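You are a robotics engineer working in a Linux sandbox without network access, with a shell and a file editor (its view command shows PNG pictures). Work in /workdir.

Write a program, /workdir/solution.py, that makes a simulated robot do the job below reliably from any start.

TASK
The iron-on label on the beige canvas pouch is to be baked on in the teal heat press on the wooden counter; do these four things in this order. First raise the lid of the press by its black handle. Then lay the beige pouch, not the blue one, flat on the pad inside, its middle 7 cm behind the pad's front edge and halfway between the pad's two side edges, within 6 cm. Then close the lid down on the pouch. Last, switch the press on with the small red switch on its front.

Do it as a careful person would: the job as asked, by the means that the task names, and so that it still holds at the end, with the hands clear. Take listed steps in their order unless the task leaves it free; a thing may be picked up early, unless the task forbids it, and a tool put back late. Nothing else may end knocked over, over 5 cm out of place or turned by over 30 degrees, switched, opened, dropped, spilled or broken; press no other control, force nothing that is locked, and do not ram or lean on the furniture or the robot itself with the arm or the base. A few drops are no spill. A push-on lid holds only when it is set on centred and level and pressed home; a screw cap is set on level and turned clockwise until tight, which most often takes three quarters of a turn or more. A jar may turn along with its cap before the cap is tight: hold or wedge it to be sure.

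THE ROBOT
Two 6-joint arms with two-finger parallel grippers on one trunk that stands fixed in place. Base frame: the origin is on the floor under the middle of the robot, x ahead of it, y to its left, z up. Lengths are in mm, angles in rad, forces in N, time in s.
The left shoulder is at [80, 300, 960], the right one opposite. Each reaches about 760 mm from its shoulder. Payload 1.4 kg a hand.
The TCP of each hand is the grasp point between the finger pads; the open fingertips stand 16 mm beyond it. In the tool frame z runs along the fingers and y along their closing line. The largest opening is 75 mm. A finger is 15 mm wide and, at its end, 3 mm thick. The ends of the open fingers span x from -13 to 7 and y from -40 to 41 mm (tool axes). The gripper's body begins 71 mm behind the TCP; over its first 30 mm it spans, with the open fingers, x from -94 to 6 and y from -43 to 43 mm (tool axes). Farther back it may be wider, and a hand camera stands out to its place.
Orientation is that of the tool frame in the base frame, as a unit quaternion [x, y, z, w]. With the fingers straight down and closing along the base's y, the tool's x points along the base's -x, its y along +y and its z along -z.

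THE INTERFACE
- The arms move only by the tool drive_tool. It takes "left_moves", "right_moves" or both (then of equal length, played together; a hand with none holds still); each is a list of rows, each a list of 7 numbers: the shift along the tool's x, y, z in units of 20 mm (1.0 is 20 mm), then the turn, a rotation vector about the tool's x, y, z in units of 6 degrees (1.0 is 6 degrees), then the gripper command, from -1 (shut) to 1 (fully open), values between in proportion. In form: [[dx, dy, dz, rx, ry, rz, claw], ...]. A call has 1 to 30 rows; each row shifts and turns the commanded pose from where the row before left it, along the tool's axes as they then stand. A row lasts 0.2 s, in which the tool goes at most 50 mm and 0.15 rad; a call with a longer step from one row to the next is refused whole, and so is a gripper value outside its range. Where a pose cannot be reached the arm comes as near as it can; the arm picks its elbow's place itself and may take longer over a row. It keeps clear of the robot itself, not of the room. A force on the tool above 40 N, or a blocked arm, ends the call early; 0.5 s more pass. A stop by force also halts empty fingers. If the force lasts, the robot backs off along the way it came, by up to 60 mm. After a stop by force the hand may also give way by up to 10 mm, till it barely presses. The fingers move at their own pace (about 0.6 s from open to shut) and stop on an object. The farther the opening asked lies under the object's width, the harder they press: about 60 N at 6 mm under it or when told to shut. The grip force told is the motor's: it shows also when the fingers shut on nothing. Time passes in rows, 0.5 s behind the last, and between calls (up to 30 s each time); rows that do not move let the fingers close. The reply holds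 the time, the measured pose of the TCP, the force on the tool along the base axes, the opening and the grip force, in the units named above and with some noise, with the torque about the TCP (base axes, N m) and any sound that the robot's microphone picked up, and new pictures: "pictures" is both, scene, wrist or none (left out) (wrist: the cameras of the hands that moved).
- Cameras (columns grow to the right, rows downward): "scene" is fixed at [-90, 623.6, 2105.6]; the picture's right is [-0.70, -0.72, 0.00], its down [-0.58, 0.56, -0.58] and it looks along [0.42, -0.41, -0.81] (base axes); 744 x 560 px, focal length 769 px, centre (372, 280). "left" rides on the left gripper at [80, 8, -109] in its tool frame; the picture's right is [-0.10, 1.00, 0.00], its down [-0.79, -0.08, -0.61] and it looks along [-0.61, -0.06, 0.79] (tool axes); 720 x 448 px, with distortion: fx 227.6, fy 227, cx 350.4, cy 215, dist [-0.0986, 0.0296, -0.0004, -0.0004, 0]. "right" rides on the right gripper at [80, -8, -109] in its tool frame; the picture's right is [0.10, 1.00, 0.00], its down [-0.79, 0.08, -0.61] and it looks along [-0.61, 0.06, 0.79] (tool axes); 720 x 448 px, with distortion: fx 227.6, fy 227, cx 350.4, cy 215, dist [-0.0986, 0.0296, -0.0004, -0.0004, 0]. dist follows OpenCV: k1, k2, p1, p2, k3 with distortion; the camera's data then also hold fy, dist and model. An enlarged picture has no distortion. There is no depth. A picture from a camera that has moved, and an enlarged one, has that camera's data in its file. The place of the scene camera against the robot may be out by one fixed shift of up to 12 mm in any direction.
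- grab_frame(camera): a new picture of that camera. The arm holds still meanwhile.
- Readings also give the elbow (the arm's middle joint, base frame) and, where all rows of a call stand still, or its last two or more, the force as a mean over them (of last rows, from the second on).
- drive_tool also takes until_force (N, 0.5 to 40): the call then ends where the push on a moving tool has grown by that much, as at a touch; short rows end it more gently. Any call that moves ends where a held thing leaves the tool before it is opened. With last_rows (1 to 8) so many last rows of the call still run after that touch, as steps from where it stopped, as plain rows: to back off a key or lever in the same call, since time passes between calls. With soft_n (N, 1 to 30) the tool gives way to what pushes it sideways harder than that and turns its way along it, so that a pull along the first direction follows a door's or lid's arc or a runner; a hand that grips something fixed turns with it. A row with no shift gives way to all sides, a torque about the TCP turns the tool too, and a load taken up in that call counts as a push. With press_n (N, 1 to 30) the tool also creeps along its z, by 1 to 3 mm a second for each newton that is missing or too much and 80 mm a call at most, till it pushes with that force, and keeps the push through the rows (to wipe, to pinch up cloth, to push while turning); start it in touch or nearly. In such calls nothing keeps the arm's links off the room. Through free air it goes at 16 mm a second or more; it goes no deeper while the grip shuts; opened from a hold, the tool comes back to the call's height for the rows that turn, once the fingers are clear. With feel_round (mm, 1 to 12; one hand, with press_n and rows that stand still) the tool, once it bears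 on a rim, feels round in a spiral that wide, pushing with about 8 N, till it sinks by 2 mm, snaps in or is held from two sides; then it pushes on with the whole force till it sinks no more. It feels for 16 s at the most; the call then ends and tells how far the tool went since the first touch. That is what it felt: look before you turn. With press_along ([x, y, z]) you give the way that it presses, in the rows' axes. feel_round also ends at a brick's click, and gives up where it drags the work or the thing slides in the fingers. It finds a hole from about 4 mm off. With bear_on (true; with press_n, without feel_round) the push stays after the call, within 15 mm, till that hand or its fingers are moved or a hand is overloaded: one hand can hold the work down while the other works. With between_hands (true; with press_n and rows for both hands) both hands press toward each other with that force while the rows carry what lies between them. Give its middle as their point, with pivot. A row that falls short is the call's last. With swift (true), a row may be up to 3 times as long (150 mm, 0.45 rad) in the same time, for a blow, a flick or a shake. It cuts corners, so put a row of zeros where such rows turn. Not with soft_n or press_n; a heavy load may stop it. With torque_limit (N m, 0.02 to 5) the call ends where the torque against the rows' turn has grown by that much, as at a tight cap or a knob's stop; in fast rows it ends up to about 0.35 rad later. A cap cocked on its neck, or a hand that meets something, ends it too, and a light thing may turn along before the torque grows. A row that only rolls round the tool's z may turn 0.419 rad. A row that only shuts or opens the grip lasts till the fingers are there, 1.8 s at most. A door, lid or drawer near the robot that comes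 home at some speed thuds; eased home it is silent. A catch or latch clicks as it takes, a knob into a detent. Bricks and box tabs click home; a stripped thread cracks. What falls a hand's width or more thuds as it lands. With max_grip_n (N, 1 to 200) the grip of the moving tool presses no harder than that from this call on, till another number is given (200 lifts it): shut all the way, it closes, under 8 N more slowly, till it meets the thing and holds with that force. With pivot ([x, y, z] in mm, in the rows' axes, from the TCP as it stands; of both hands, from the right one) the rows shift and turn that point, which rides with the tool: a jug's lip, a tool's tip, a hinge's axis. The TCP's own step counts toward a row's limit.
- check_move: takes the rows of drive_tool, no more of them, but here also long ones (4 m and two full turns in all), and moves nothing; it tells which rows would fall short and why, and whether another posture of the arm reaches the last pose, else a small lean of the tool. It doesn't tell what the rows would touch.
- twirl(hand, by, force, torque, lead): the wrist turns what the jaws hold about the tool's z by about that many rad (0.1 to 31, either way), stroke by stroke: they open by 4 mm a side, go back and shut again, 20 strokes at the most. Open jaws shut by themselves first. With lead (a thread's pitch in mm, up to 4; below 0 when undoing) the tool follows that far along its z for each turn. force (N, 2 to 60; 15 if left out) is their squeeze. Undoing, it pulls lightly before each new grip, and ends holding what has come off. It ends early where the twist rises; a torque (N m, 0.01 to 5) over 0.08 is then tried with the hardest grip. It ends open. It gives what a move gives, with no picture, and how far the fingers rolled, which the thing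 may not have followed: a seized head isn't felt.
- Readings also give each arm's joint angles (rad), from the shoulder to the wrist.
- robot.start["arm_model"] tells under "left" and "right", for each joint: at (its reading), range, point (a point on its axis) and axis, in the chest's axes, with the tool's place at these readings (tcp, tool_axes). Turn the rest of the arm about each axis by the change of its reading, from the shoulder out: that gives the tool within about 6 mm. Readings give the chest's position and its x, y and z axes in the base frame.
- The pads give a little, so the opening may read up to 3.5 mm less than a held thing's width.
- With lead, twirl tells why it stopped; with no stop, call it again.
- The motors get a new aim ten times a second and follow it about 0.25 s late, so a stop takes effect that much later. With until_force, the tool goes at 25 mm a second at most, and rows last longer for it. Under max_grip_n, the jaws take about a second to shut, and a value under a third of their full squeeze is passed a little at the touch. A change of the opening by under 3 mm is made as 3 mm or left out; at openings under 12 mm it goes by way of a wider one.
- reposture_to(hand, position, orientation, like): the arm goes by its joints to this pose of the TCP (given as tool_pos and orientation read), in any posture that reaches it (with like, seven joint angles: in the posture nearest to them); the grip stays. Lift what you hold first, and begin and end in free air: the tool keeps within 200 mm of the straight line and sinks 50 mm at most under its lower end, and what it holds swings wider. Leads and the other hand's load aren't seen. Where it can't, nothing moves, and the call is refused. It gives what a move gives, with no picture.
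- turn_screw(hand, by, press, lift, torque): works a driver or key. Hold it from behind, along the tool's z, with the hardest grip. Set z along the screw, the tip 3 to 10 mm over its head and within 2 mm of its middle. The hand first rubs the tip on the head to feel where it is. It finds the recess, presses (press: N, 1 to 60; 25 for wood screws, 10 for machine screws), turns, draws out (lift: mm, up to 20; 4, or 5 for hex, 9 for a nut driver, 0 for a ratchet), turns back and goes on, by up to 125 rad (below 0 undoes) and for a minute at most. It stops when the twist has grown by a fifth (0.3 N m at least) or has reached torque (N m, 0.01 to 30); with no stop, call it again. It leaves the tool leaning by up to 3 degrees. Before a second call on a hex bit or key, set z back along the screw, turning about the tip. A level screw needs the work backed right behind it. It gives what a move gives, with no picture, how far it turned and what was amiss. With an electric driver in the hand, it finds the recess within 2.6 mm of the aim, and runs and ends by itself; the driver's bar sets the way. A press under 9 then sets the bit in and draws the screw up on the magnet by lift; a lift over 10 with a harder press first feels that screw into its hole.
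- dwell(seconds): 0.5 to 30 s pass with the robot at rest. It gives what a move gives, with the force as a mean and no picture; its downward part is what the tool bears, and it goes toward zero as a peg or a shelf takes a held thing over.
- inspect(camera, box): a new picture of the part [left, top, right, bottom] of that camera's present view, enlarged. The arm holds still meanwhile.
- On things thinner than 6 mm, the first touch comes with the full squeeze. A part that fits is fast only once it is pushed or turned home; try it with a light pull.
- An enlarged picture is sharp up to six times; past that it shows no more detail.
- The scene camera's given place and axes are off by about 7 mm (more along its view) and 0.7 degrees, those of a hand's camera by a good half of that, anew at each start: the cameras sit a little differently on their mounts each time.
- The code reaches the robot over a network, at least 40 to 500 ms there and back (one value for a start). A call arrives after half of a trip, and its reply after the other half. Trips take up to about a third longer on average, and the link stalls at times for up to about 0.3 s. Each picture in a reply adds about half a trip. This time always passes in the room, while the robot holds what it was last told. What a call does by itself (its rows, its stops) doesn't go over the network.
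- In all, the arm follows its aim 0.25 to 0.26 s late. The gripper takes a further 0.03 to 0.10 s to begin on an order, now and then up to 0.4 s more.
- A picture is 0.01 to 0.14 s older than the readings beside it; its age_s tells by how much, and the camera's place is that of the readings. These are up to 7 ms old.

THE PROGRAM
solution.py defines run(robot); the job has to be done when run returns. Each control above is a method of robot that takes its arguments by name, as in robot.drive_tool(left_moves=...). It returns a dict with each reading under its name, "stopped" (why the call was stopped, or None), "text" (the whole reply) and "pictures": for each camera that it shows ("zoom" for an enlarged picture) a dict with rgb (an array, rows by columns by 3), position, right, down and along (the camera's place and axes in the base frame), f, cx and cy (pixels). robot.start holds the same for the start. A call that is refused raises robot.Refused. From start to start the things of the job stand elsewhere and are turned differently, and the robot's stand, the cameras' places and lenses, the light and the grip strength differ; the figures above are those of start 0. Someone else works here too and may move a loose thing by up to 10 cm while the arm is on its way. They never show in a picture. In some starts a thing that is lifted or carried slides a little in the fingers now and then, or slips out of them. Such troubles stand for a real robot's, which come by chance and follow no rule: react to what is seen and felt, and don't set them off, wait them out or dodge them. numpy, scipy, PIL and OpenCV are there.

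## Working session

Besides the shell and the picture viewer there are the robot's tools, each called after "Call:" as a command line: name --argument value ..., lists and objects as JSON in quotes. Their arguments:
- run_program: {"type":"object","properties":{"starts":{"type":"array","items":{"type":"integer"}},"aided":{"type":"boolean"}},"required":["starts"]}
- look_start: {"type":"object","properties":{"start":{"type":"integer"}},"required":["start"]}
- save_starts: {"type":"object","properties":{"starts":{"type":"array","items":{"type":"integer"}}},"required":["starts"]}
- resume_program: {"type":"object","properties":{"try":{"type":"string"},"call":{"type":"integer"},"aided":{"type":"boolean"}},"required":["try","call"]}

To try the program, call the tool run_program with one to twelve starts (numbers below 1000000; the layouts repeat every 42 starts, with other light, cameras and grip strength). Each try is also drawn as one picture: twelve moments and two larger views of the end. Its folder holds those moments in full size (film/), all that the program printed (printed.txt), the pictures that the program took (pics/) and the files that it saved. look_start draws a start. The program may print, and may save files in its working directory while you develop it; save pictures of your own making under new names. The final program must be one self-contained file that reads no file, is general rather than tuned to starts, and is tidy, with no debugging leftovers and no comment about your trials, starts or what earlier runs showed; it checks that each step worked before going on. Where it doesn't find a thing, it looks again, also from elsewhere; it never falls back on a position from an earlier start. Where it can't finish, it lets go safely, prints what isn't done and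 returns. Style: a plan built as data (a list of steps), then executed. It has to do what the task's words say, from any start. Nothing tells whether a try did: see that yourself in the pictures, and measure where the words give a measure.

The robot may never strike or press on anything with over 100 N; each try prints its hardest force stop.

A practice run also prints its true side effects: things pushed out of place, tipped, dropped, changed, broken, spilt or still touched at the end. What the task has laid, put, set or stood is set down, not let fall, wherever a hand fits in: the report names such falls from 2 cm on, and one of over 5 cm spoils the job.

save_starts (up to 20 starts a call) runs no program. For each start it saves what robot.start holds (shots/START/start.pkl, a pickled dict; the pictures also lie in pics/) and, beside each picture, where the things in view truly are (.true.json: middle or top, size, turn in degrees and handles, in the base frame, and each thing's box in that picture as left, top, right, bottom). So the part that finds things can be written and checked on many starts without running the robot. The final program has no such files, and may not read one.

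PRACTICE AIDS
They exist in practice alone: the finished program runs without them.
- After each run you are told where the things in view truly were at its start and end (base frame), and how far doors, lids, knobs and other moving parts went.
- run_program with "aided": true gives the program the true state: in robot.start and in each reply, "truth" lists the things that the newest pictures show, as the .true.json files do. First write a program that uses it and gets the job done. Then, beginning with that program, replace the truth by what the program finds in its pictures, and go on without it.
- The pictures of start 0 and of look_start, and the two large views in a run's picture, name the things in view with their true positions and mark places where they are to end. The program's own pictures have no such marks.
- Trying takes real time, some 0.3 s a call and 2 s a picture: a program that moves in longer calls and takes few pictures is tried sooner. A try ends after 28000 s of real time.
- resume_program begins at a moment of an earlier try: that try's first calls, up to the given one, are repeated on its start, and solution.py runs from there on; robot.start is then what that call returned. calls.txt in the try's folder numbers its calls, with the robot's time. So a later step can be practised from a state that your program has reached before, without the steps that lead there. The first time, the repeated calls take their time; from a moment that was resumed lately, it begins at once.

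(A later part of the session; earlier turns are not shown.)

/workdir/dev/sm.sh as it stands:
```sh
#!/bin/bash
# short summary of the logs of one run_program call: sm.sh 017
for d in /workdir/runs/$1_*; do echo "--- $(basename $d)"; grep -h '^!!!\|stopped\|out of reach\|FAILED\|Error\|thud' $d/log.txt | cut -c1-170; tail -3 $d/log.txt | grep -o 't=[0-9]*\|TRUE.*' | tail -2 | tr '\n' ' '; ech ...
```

Call:
run_program --starts '[1,3,8,22,2,4,5,6,9,10]' --aided true

```text
start 1: the program ran to its end; ended at 308 s after 144 calls; force stops 0; side effects: none; picture: runs/018_start1/film.png
truly, at the start (base frame, mm): heat press lid middle [706.0, 250.0, 957.0], turned to -0.0 degrees (shut 0.0, open 55.0); canvas pouch middle [624.0, -34.0, 853.0], turned -179.0 degrees; heat press power switch middle [539.0, 130.0, 874.0], turned to -0.0 degrees (shut 0.0, open 40.0); heat press heat dial middle [540.0, 200.0, 882.0], turned to 0.0 degrees (shut 0.0, open 180.0); creased cotton square middle [680.0, -410.0, 865.0], its own corners [[552.0, -285.0, 867.0], [551.0, -533.0, 864.0], [809.0, -532.0, 865.0], [810.0, -285.0, 864.0]], 99% lying open; wool pressing mat middle [680.0, -410.0, 856.0], turned -90.0 degrees; tumble dryer start button middle [504.0, 515.0, 760.0], slid to -0.0 (shut 0.0, open 2.0); tumble dryer power button middle [504.0, 620.0, 760.0], slid to -0.0 (shut 0.0, open 2.0); mug middle [650.0, 570.0, 897.0], turned -90.0 degrees
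truly, at the end (base frame, mm): heat press lid middle [706.0, 250.0, 958.0], turned to 0.2 degrees (shut 0.0, open 55.0); canvas pouch middle [617.0, 251.0, 928.0], turned -134.0 degrees; heat press power switch middle [539.0, 130.0, 882.0], turned to 40.0 degrees (shut 0.0, open 40.0)
truly, parts that move: heat press lid turns from 0 (shut) to 55 (open) degrees: -0 at the start, -0 to 50.6 on the way, 0.2 at the end; heat press power switch turns from 0 (shut) to 40 (open) degrees: -0 at the start, -0 to 40 on the way, 40 at the end; heat press heat dial turns from 0 (shut) to 180 (open) degrees: 0 at the start, 0 to 0 on the way, 0 at the end; tumble dryer start button slides from 0 (shut) to 2 (open) mm: -0 at the start, -0 to -0 on the way, -0 at the end; tumble dryer power button slides from 0 (shut) to 2 (open) mm: -0 at the start, -0 to -0 on the way, -0 at the end; pressing bench top left drawer slides from 0 (shut) to 353 (open) mm: 0 at the start, 0 to 0 on the way, 0 at the end; kettle switch turns from 0 (shut) to 14 (open) degrees: 0 at the start, 0 to 0 on the way, 0 at the end; tumble dryer program dial turns from 0 (shut) to 315 (open) degrees: -0 at the start, -0 to -0 on the way, -0 at the end
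all steps are done

start 3: the program ran to its end; ended at 246 s after 126 calls; force stops 0; side effects: none; picture: runs/018_start3/film.png
truly, at the start (base frame, mm): heat press lid middle [706.0, 300.0, 957.0], turned to -0.0 degrees (shut 0.0, open 55.0); canvas pouch middle [584.0, -6.0, 853.0], turned -84.0 degrees; heat press power switch middle [539.0, 180.0, 874.0], turned to -0.0 degrees (shut 0.0, open 40.0); heat press heat dial middle [540.0, 250.0, 882.0], turned to 0.0 degrees (shut 0.0, open 180.0); creased cotton square middle [680.0, -360.0, 865.0], its own corners [[552.0, -235.0, 867.0], [551.0, -483.0, 864.0], [809.0, -482.0, 865.0], [810.0, -235.0, 864.0]], 99% lying open; wool pressing mat middle [680.0, -360.0, 856.0], turned -90.0 degrees; tumble dryer start button middle [504.0, 565.0, 760.0], slid to -0.0 (shut 0.0, open 2.0); tumble dryer power button middle [504.0, 670.0, 760.0], slid to -0.0 (shut 0.0, open 2.0)
truly, at the end (base frame, mm): heat press lid middle [706.0, 300.0, 958.0], turned to 0.2 degrees (shut 0.0, open 55.0); canvas pouch middle [620.0, 300.0, 928.0], turned -12.0 degrees; heat press power switch middle [539.0, 180.0, 882.0], turned to 40.0 degrees (shut 0.0, open 40.0)
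truly, parts that move: heat press lid turns from 0 (shut) to 55 (open) degrees: -0 at the start, -0 to 51.5 on the way, 0.2 at the end; heat press power switch turns from 0 (shut) to 40 (open) degrees: -0 at the start, -0 to 40 on the way, 40 at the end; heat press heat dial turns from 0 (shut) to 180 (open) degrees: 0 at the start, 0 to 0 on the way, 0 at the end; tumble dryer start button slides from 0 (shut) to 2 (open) mm: -0 at the start, -0 to -0 on the way, -0 at the end; tumble dryer power button slides from 0 (shut) to 2 (open) mm: -0 at the start, -0 to -0 on the way, -0 at the end; pressing bench top left drawer slides from 0 (shut) to 353 (open) mm: 0 at the start, 0 to 0 on the way, 0 at the end; kettle switch turns from 0 (shut) to 14 (open) degrees: 0 at the start, 0 to 0 on the way, 0 at the end
all steps are done

start 8: the program ran to its end; ended at 263 s after 127 calls; force stops 0; side effects: none; picture: runs/018_start8/film.png
truly, at the start (base frame, mm): heat press lid middle [676.0, -323.0, 957.0], turned to -0.0 degrees (shut 0.0, open 55.0); canvas pouch middle [395.0, -467.0, 853.0], turned 82.0 degrees; heat press power switch middle [473.0, -289.0, 874.0], turned to -0.0 degrees (shut 0.0, open 40.0); heat press heat dial middle [523.0, -241.0, 882.0], turned to 0.0 degrees (shut 0.0, open 180.0); pressing bench top left drawer middle [610.0, -440.0, 650.0], slid to 0.0 (shut 0.0, open 353.0); heat press middle [711.0, -357.0, 910.0], turned -135.0 degrees
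truly, at the end (base frame, mm): heat press lid middle [676.0, -322.0, 958.0], turned to 0.3 degrees (shut 0.0, open 55.0); canvas pouch middle [634.0, -291.0, 928.0], turned 111.0 degrees; heat press pad top [672.0, -318.0, 925.0], turned -135.0 degrees; heat press power switch middle [473.0, -289.0, 882.0], turned to 40.0 degrees (shut 0.0, open 40.0); creased cotton square middle [191.0, -771.0, 865.0], its own corners [[188.0, -592.0, 867.0], [13.0, -767.0, 864.0], [196.0, -949.0, 865.0], [371.0, -774.0, 864.0]], 99% lying open; wool pressing mat middle [191.0, -771.0, 856.0], turned -135.0 degrees
truly, parts that move: heat press lid turns from 0 (shut) to 55 (open) degrees: -0 at the start, -0 to 51.3 on the way, 0.3 at the end; heat press power switch turns from 0 (shut) to 40 (open) degrees: -0 at the start, -0 to 40 on the way, 40 at the end; heat press heat dial turns from 0 (shut) to 180 (open) degrees: 0 at the start, 0 to 0 on the way, 0 at the end; pressing bench top left drawer slides from 0 (shut) to 353 (open) mm: 0 at the start, 0 to 0 on the way, 0 at the end
lay the beige pouch on the pad: the pouch has been moved; looking again
all steps are done

start 22: the program ran to its end; ended at 206 s after 114 calls; force stops 0; side effects: none; picture: runs/018_start22/film.png
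truly, at the start (base frame, mm): heat press lid middle [676.0, -323.0, 957.0], turned to -0.0 degrees (shut 0.0, open 55.0); canvas pouch middle [383.0, -448.0, 853.0], turned 152.0 degrees; heat press power switch middle [473.0, -289.0, 874.0], turned to -0.0 degrees (shut 0.0, open 40.0); heat press heat dial middle [523.0, -241.0, 882.0], turned to 0.0 degrees (shut 0.0, open 180.0); pressing bench top left drawer middle [610.0, -440.0, 650.0], slid to 0.0 (shut 0.0, open 353.0); heat press middle [711.0, -357.0, 910.0], turned -135.0 degrees
truly, at the end (base frame, mm): heat press lid middle [676.0, -322.0, 958.0], turned to 0.3 degrees (shut 0.0, open 55.0); canvas pouch middle [607.0, -290.0, 928.0], turned 162.0 degrees; heat press pad top [672.0, -318.0, 925.0], turned -135.0 degrees; heat press power switch middle [473.0, -289.0, 882.0], turned to 40.0 degrees (shut 0.0, open 40.0); creased cotton square middle [191.0, -771.0, 865.0], its own corners [[188.0, -592.0, 867.0], [13.0, -767.0, 864.0], [196.0, -949.0, 865.0], [371.0, -774.0, 864.0]], 99% lying open; wool pressing mat middle [191.0, -771.0, 856.0], turned -135.0 degrees
truly, parts that move: heat press lid turns from 0 (shut) to 55 (open) degrees: -0 at the start, -0 to 51.2 on the way, 0.3 at the end; heat press power switch turns from 0 (shut) to 40 (open) degrees: -0 at the start, -0 to 40 on the way, 40 at the end; heat press heat dial turns from 0 (shut) to 180 (open) degrees: 0 at the start, 0 to 0 on the way, 0 at the end; pressing bench top left drawer slides from 0 (shut) to 353 (open) mm: 0 at the start, 0 to 0 on the way, 0 at the end; kettle switch turns from 0 (shut) to 14 (open) degrees: 0 at the start, 0 to 0 on the way, 0 at the end
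all steps are done

start 2: the program ran to its end; ended at 259 s after 143 calls; force stops 0; side effects: none; picture: runs/018_start2/film.png
truly, at the start (base frame, mm): heat press lid middle [706.0, 200.0, 957.0], turned to -0.0 degrees (shut 0.0, open 55.0); canvas pouch middle [578.0, -93.0, 853.0], turned 169.0 degrees; heat press power switch middle [539.0, 80.0, 874.0], turned to -0.0 degrees (shut 0.0, open 40.0); heat press heat dial middle [540.0, 150.0, 882.0], turned to 0.0 degrees (shut 0.0, open 180.0); tumble dryer start button middle [504.0, 465.0, 760.0], slid to -0.0 (shut 0.0, open 2.0); creased cotton square middle [680.0, -460.0, 865.0], its own corners [[552.0, -335.0, 867.0], [551.0, -583.0, 864.0], [809.0, -582.0, 865.0], [810.0, -335.0, 864.0]], 99% lying open; wool pressing mat middle [680.0, -460.0, 856.0], turned -90.0 degrees; tumble dryer power button middle [504.0, 570.0, 760.0], slid to -0.0 (shut 0.0, open 2.0); mug middle [650.0, 520.0, 897.0], turned -90.0 degrees
truly, at the end (base frame, mm): heat press lid middle [706.0, 200.0, 958.0], turned to 0.2 degrees (shut 0.0, open 55.0); canvas pouch middle [627.0, 202.0, 928.0], turned -166.0 degrees; heat press power switch middle [539.0, 80.0, 882.0], turned to 40.0 degrees (shut 0.0, open 40.0); tumble dryer start button middle [504.0, 465.0, 760.0], slid to -0.0 (shut 0.0, open 2.0); tumble dryer program dial middle [496.0, 725.0, 776.0], turned to -0.0 degrees (shut 0.0, open 315.0); mug middle [650.0, 520.0, 897.0], turned -90.0 degrees
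truly, parts that move: heat press lid turns from 0 (shut) to 55 (open) degrees: -0 at the start, -0 to 52.9 on the way, 0.2 at the end; heat press power switch turns from 0 (shut) to 40 (open) degrees: -0 at the start, -0 to 40 on the way, 40 at the end; heat press heat dial turns from 0 (shut) to 180 (open) degrees: 0 at the start, 0 to 0 on the way, 0 at the end; tumble dryer start button slides from 0 (shut) to 2 (open) mm: -0 at the start, -0 to -0 on the way, -0 at the end; tumble dryer power button slides from 0 (shut) to 2 (open) mm: -0 at the start, -0 to -0 on the way, -0 at the end; pressing bench top left drawer slides from 0 (shut) to 353 (open) mm: 0 at the start, 0 to 0 on the way, 0 at the end; tumble dryer program dial turns from 0 (shut) to 315 (open) degrees: -0 at the start, -0 to -0 on the way, -0 at the end; kettle switch turns from 0 (shut) to 14 (open) degrees: 0 at the start, 0 to 0 on the way, 0 at the end
all steps are done

start 4: the program ran to its end; ended at 463 s after 246 calls; force stops 0; side effects: none; picture: runs/018_start4/film.png
truly, at the start (base frame, mm): heat press lid middle [706.0, 200.0, 957.0], turned to -0.0 degrees (shut 0.0, open 55.0); canvas pouch middle [638.0, -95.0, 853.0], turned 81.0 degrees; heat press power switch middle [539.0, 80.0, 874.0], turned to -0.0 degrees (shut 0.0, open 40.0); heat press heat dial middle [540.0, 150.0, 882.0], turned to 0.0 degrees (shut 0.0, open 180.0); tumble dryer start button middle [504.0, 465.0, 760.0], slid to -0.0 (shut 0.0, open 2.0); creased cotton square middle [680.0, -460.0, 865.0], its own corners [[552.0, -335.0, 867.0], [551.0, -583.0, 864.0], [809.0, -582.0, 865.0], [810.0, -335.0, 864.0]], 99% lying open; wool pressing mat middle [680.0, -460.0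, 856.0], turned -90.0 degrees; tumble dryer power button middle [504.0, 570.0, 760.0], slid to -0.0 (shut 0.0, open 2.0); mug middle [650.0, 520.0, 897.0], turned -90.0 degrees
truly, at the end (base frame, mm): heat press lid middle [706.0, 200.0, 958.0], turned to 0.2 degrees (shut 0.0, open 55.0); canvas pouch middle [653.0, 196.0, 928.0], turned 106.0 degrees; heat press power switch middle [539.0, 80.0, 874.0], turned to -0.0 degrees (shut 0.0, open 40.0)
truly, parts that move: heat press lid turns from 0 (shut) to 55 (open) degrees: -0 at the start, -0 to 51.6 on the way, 0.2 at the end; heat press power switch turns from 0 (shut) to 40 (open) degrees: -0 at the start, -0 to -0 on the way, -0 at the end; heat press heat dial turns from 0 (shut) to 180 (open) degrees: 0 at the start, 0 to 0 on the way, 0 at the end; tumble dryer start button slides from 0 (shut) to 2 (open) mm: -0 at the start, -0 to -0 on the way, -0 at the end; tumble dryer power button slides from 0 (shut) to 2 (open) mm: -0 at the start, -0 to -0 on the way, -0 at the end; pressing bench top left drawer slides from 0 (shut) to 353 (open) mm: 0 at the start, 0 to 0 on the way, 0 at the end; kettle switch turns from 0 (shut) to 14 (open) degrees: 0 at the start, 0 to 0 on the way, 0 at the end; tumble dryer program dial turns from 0 (shut) to 315 (open) degrees: -0 at the start, -0 to -0 on the way, -0 at the end
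lay the beige pouch on the pad: the pouch has been moved; looking again
not done: switch the press on, take the hands away

start 5: the program ran to its end; ended at 327 s after 158 calls; force stops 0; side effects: none; picture: runs/018_start5/film.png
truly, at the start (base frame, mm): heat press lid middle [706.0, 200.0, 957.0], turned to -0.0 degrees (shut 0.0, open 55.0); canvas pouch middle [587.0, -100.0, 853.0], turned -108.0 degrees; heat press power switch middle [539.0, 80.0, 874.0], turned to -0.0 degrees (shut 0.0, open 40.0); heat press heat dial middle [540.0, 150.0, 882.0], turned to 0.0 degrees (shut 0.0, open 180.0); tumble dryer start button middle [504.0, 465.0, 760.0], slid to -0.0 (shut 0.0, open 2.0); creased cotton square middle [680.0, -460.0, 865.0], its own corners [[552.0, -335.0, 867.0], [551.0, -583.0, 864.0], [809.0, -582.0, 865.0], [810.0, -335.0, 864.0]], 99% lying open; wool pressing mat middle [680.0, -460.0, 856.0], turned -90.0 degrees; tumble dryer power button middle [504.0, 570.0, 760.0], slid to -0.0 (shut 0.0, open 2.0); mug middle [650.0, 520.0, 897.0], turned -90.0 degrees
truly, at the end (base frame, mm): heat press lid middle [706.0, 200.0, 958.0], turned to 0.2 degrees (shut 0.0, open 55.0); canvas pouch middle [617.0, 201.0, 928.0], turned -77.0 degrees; heat press power switch middle [539.0, 80.0, 882.0], turned to 40.0 degrees (shut 0.0, open 40.0); tumble dryer power button middle [504.0, 570.0, 760.0], slid to -0.0 (shut 0.0, open 2.0); tumble dryer start button middle [504.0, 465.0, 760.0], slid to -0.0 (shut 0.0, open 2.0); mug middle [650.0, 520.0, 897.0], turned -90.0 degrees
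truly, parts that move: heat press lid turns from 0 (shut) to 55 (open) degrees: -0 at the start, -0 to 50.5 on the way, 0.2 at the end; heat press power switch turns from 0 (shut) to 40 (open) degrees: -0 at the start, -0 to 40 on the way, 40 at the end; heat press heat dial turns from 0 (shut) to 180 (open) degrees: 0 at the start, 0 to 0 on the way, 0 at the end; tumble dryer start button slides from 0 (shut) to 2 (open) mm: -0 at the start, -0 to -0 on the way, -0 at the end; tumble dryer power button slides from 0 (shut) to 2 (open) mm: -0 at the start, -0 to -0 on the way, -0 at the end; pressing bench top left drawer slides from 0 (shut) to 353 (open) mm: 0 at the start, 0 to 0 on the way, 0 at the end; tumble dryer program dial turns from 0 (shut) to 315 (open) degrees: -0 at the start, -0 to -0 on the way, -0 at the end; kettle switch turns from 0 (shut) to 14 (open) degrees: 0 at the start, 0 to 0 on the way, 0 at the end
lay the beige pouch on the pad: the pouch is not between the fingers; looking again
all steps are done

start 6: the program ran to its end; ended at 582 s after 262 calls; force stops 0; side effects: none; picture: runs/018_start6/film.png
truly, at the start (base frame, mm): heat press lid middle [706.0, 200.0, 957.0], turned to -0.0 degrees (shut 0.0, open 55.0); canvas pouch middle [660.0, -93.0, 853.0], turned 75.0 degrees; heat press power switch middle [539.0, 80.0, 874.0], turned to -0.0 degrees (shut 0.0, open 40.0); heat press heat dial middle [540.0, 150.0, 882.0], turned to 0.0 degrees (shut 0.0, open 180.0); tumble dryer start button middle [504.0, 465.0, 760.0], slid to -0.0 (shut 0.0, open 2.0); creased cotton square middle [680.0, -460.0, 865.0], its own corners [[552.0, -335.0, 867.0], [551.0, -583.0, 864.0], [809.0, -582.0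, 865.0], [810.0, -335.0, 864.0]], 99% lying open; wool pressing mat middle [680.0, -460.0, 856.0], turned -90.0 degrees; tumble dryer power button middle [504.0, 570.0, 760.0], slid to -0.0 (shut 0.0, open 2.0); mug middle [650.0, 520.0, 897.0], turned -90.0 degrees
truly, at the end (base frame, mm): heat press lid middle [706.0, 200.0, 958.0], turned to 0.2 degrees (shut 0.0, open 55.0); canvas pouch middle [619.0, 200.0, 928.0], turned 99.0 degrees; heat press power switch middle [539.0, 80.0, 874.0], turned to -0.0 degrees (shut 0.0, open 40.0); tumble dryer program dial middle [496.0, 725.0, 776.0], turned to -0.0 degrees (shut 0.0, open 315.0); mug middle [650.0, 520.0, 897.0], turned -90.0 degrees
truly, parts that move: heat press lid turns from 0 (shut) to 55 (open) degrees: -0 at the start, -0 to 53.2 on the way, 0.2 at the end; heat press power switch turns from 0 (shut) to 40 (open) degrees: -0 at the start, -0 to 0.4 on the way, -0 at the end; heat press heat dial turns from 0 (shut) to 180 (open) degrees: 0 at the start, 0 to 0 on the way, 0 at the end; tumble dryer start button slides from 0 (shut) to 2 (open) mm: -0 at the start, -0 to -0 on the way, -0 at the end; tumble dryer power button slides from 0 (shut) to 2 (open) mm: -0 at the start, -0 to -0 on the way, -0 at the end; pressing bench top left drawer slides from 0 (shut) to 353 (open) mm: 0 at the start, 0 to 0 on the way, 0 at the end; tumble dryer program dial turns from 0 (shut) to 315 (open) degrees: -0 at the start, -0 to -0 on the way, -0 at the end
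not done: switch the press on, take the hands away

start 9: the program ran to its end; ended at 203 s after 101 calls; force stops 0; side effects: none; picture: runs/018_start9/film.png
truly, at the start (base frame, mm): heat press lid middle [706.0, 200.0, 957.0], turned to -0.0 degrees (shut 0.0, open 55.0); canvas pouch middle [624.0, -116.0, 853.0], turned 88.0 degrees; heat press power switch middle [539.0, 80.0, 874.0], turned to -0.0 degrees (shut 0.0, open 40.0); heat press heat dial middle [540.0, 150.0, 882.0], turned to 0.0 degrees (shut 0.0, open 180.0); tumble dryer start button middle [504.0, 465.0, 760.0], slid to -0.0 (shut 0.0, open 2.0); creased cotton square middle [680.0, -460.0, 865.0], its own corners [[552.0, -335.0, 867.0], [551.0, -583.0, 864.0], [809.0, -582.0, 865.0], [810.0, -335.0, 864.0]], 99% lying open; wool pressing mat middle [680.0, -460.0, 856.0], turned -90.0 degrees; tumble dryer power button middle [504.0, 570.0, 760.0], slid to -0.0 (shut 0.0, open 2.0); mug middle [650.0, 520.0, 897.0], turned -90.0 degrees
truly, at the end (base frame, mm): heat press lid middle [706.0, 200.0, 958.0], turned to 0.2 degrees (shut 0.0, open 55.0); canvas pouch middle [619.0, 200.0, 928.0], turned 115.0 degrees; heat press power switch middle [539.0, 80.0, 882.0], turned to 40.0 degrees (shut 0.0, open 40.0); tumble dryer power button middle [504.0, 570.0, 760.0], slid to -0.0 (shut 0.0, open 2.0); tumble dryer start button middle [504.0, 465.0, 760.0], slid to -0.0 (shut 0.0, open 2.0); tumble dryer program dial middle [496.0, 725.0, 776.0], turned to -0.0 degrees (shut 0.0, open 315.0); mug middle [650.0, 520.0, 897.0], turned -90.0 degrees
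truly, parts that move: heat press lid turns from 0 (shut) to 55 (open) degrees: -0 at the start, -0 to 52.1 on the way, 0.2 at the end; heat press power switch turns from 0 (shut) to 40 (open) degrees: -0 at the start, -0 to 40 on the way, 40 at the end; heat press heat dial turns from 0 (shut) to 180 (open) degrees: 0 at the start, 0 to 0 on the way, 0 at the end; tumble dryer start button slides from 0 (shut) to 2 (open) mm: -0 at the start, -0 to -0 on the way, -0 at the end; tumble dryer power button slides from 0 (shut) to 2 (open) mm: -0 at the start, -0 to -0 on the way, -0 at the end; pressing bench top left drawer slides from 0 (shut) to 353 (open) mm: 0 at the start, 0 to 0 on the way, 0 at the end; tumble dryer program dial turns from 0 (shut) to 315 (open) degrees: -0 at the start, -0 to -0 on the way, -0 at the end; kettle switch turns from 0 (shut) to 14 (open) degrees: 0 at the start, 0 to 0 on the way, 0 at the end
all steps are done

start 10: the program ran to its end; ended at 451 s after 210 calls; force stops 0; side effects: none; picture: runs/018_start10/film.png
truly, at the start (base frame, mm): heat press lid middle [706.0, 150.0, 957.0], turned to -0.0 degrees (shut 0.0, open 55.0); canvas pouch middle [590.0, -159.0, 853.0], turned -18.0 degrees; heat press power switch middle [539.0, 30.0, 874.0], turned to -0.0 degrees (shut 0.0, open 40.0); tumble dryer start button middle [504.0, 415.0, 760.0], slid to -0.0 (shut 0.0, open 2.0); heat press heat dial middle [540.0, 100.0, 882.0], turned to 0.0 degrees (shut 0.0, open 180.0); tumble dryer power button middle [504.0, 520.0, 760.0], slid to -0.0 (shut 0.0, open 2.0); mug middle [650.0, 470.0, 897.0], turned -90.0 degrees; creased cotton square middle [680.0, -510.0, 865.0], its own corners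 [[552.0, -385.0, 867.0], [551.0, -633.0, 864.0], [809.0, -632.0, 865.0], [810.0, -385.0, 864.0]], 99% lying open; wool pressing mat middle [680.0, -510.0, 856.0], turned -90.0 degrees; heat press middle [755.0, 150.0, 910.0], turned -90.0 degrees; tumble dryer program dial middle [496.0, 675.0, 776.0], turned to -0.0 degrees (shut 0.0, open 315.0); kettle switch middle [803.0, 483.0, 888.0], turned to 0.0 degrees (shut 0.0, open 14.0)
truly, at the end (base frame, mm): heat press lid middle [706.0, 150.0, 958.0], turned to 0.2 degrees (shut 0.0, open 55.0); canvas pouch middle [627.0, 154.0, 928.0], turned 5.0 degrees; heat press power switch middle [539.0, 30.0, 882.0], turned to 40.0 degrees (shut 0.0, open 40.0); tumble dryer power button middle [504.0, 520.0, 760.0], slid to -0.0 (shut 0.0, open 2.0); tumble dryer program dial middle [496.0, 675.0, 776.0], turned to -0.0 degrees (shut 0.0, open 315.0); tumble dryer start button middle [504.0, 415.0, 760.0], slid to -0.0 (shut 0.0, open 2.0); mug middle [650.0, 470.0, 897.0], turned -90.0 degrees
truly, parts that move: heat press lid turns from 0 (shut) to 55 (open) degrees: -0 at the start, -0 to 51.4 on the way, 0.2 at the end; heat press power switch turns from 0 (shut) to 40 (open) degrees: -0 at the start, -0 to 40 on the way, 40 at the end; tumble dryer start button slides from 0 (shut) to 2 (open) mm: -0 at the start, -0 to -0 on the way, -0 at the end; heat press heat dial turns from 0 (shut) to 180 (open) degrees: 0 at the start, 0 to 0 on the way, 0 at the end; tumble dryer power button slides from 0 (shut) to 2 (open) mm: -0 at the start, -0 to -0 on the way, -0 at the end; tumble dryer program dial turns from 0 (shut) to 315 (open) degrees: -0 at the start, -0 to -0 on the way, -0 at the end; kettle switch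 turns from 0 (shut) to 14 (open) degrees: 0 at the start, 0 to 0 on the way, 0 at the end; pressing bench top left drawer slides from 0 (shut) to 353 (open) mm: 0 at the start, 0 to 0 on the way, 0 at the end
lay the beige pouch on the pad: the pouch has been moved; looking again
all steps are done
```

```bash
cd /workdir; dev/sm.sh 018
```

```text
--- 018_start1
     #13 ['stopped in row 12 (left hand): the arm was blocked; the commanded pose is now the measured one']
     #119 ['stopped in row 16 (left hand): the arm was blocked; the commanded pose is now the measured one']
!!! all steps are done
TRUE lid 0.2 sw 40.0 pouch [67.  1. 78.] yaw 46 tilt 0 TRUE lid 0.2 sw 40.0 pouch [67.  1. 78.] yaw 46 tilt 0 
--- 018_start10
     #14 ['stopped in row 12 (left hand): the arm was blocked; the commanded pose is now the measured one']
     #15 ['stopped in row 14 (left hand): the arm was blocked; the commanded pose is now the measured one']
!!! lay the beige pouch on the pad: the pouch has been moved; looking again
!!! all steps are done
TRUE lid 0.2 sw 40.0 pouch [77.  4. 78.] yaw 5 tilt 0 TRUE lid 0.2 sw 40.0 pouch [77.  4. 78.] yaw 5 tilt 0 
--- 018_start2
     #13 ['stopped in row 12 (left hand): the arm was blocked; the commanded pose is now the measured one']
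     #14 ['stopped in row 14 (left hand): the arm was blocked; the commanded pose is now the measured one']
!!! all steps are done
TRUE lid 0.2 sw 40.0 pouch [77.  2. 78.] yaw 14 tilt 0 TRUE lid 0.2 sw 40.0 pouch [77.  2. 78.] yaw 14 tilt 0 
--- 018_start22
!!! all steps are done
TRUE lid 0.3 sw 40.0 pouch [ 84.2 -25.5  78. ] yaw 27 tilt 0 TRUE lid 0.3 sw 40.0 pouch [ 84.2 -25.5  78. ] yaw 27 tilt 0 
--- 018_start3
     #13 ['stopped in row 12 (left hand): the arm was blocked; the commanded pose is now the measured one']
!!! all steps are done
TRUE lid 0.2 sw 40.0 pouch [70.  0. 78.] yaw 168 tilt 0 TRUE lid 0.2 sw 40.0 pouch [70.  0. 78.] yaw 168 tilt 0 
--- 018_start4
     #14 ['stopped in row 16 (left hand): the arm was blocked; the commanded pose is now the measured one']
!!! lay the beige pouch on the pad: the pouch has been moved; looking again
!!! not done: switch the press on, take the hands away
TRUE lid 0.2 sw -0.0 pouch [103.  -4.  78.] yaw 106 tilt 0 TRUE lid 0.2 sw -0.0 pouch [103.  -4.  78.] yaw 106 tilt 0 
--- 018_start5
     #16 ['stopped in row 16 (left hand): the arm was blocked; the commanded pose is now the measured one']
!!! lay the beige pouch on the pad: the pouch is not between the fingers; looking again
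!!! all steps are done
TRUE lid 0.2 sw 40.0 pouch [67.  1. 78.] yaw 103 tilt 0 TRUE lid 0.2 sw 40.0 pouch [67.  1. 78.] yaw 103 tilt 0 
--- 018_start6
     #13 ['stopped in row 12 (left hand): the arm was blocked; the commanded pose is now the measured one']
     #14 ['stopped in row 14 (left hand): the arm was blocked; the commanded pose is now the measured one']
!!! not done: switch the press on, take the hands away
TRUE lid 0.2 sw -0.0 pouch [69.  0. 78.] yaw 99 tilt 0 TRUE lid 0.2 sw -0.0 pouch [69.  0. 78.] yaw 99 tilt 0 
--- 018_start8
!!! lay the beige pouch on the pad: the pouch has been moved; looking again
!!! all steps are done
TRUE lid 0.3 sw 40.0 pouch [104.   -7.1  78. ] yaw 156 tilt 0 TRUE lid 0.3 sw 40.0 pouch [104.   -7.1  78. ] yaw 156 tilt 0 
--- 018_start9
     #15 ['stopped in row 16 (left hand): the arm was blocked; the commanded pose is now the measured one']
!!! all steps are done
TRUE lid 0.2 sw 40.0 pouch [69.  0. 78.] yaw 115 tilt 0 TRUE lid 0.2 sw 40.0 pouch [69.  0. 78.] yaw 115 tilt 0 
```

```bash
cd /workdir; ls; ls runs | tail -20; cat dev/lg.sh dev/sm.sh; wc -l dev/main.py
```

```text
dev
pics
runs
shots
solution.py
start0
summ.py
013_start0
014_start0
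015_start0
016_start0
017_start1
017_start22
017_start24
017_start3
017_start7
017_start8
018_start1
018_start10
018_start2
018_start22
018_start3
018_start4
018_start5
018_start6
018_start8
018_start9
#!/bin/bash
# usage: lg.sh run from to
sed 's/ | TRUE/ |/; s/ switch=0.0//; s/ sw -0.0//; s/ tilt 0//; s/\[ */[/g; s/  */ /g; s/ pw=3.0//' /workdir/runs/$1/log.txt | grep -v 'CHOOSE laying\|survey #' | sed -n "${2:-1},${3:-999}p" | cut -c1-${4:-200}
#!/bin/bash
# short summary of the logs of one run_program call: sm.sh 017
for d in /workdir/runs/$1_*; do echo "--- $(basename $d)"; grep -h '^!!!\|stopped\|out of reach\|FAILED\|Error\|thud' $d/log.txt | cut -c1-170; tail -3 $d/log.txt | grep -o 't=[0-9]*\|TRUE.*' | tail -2 | tr '\n' ' '; echo; done
1300 dev/main.py
```

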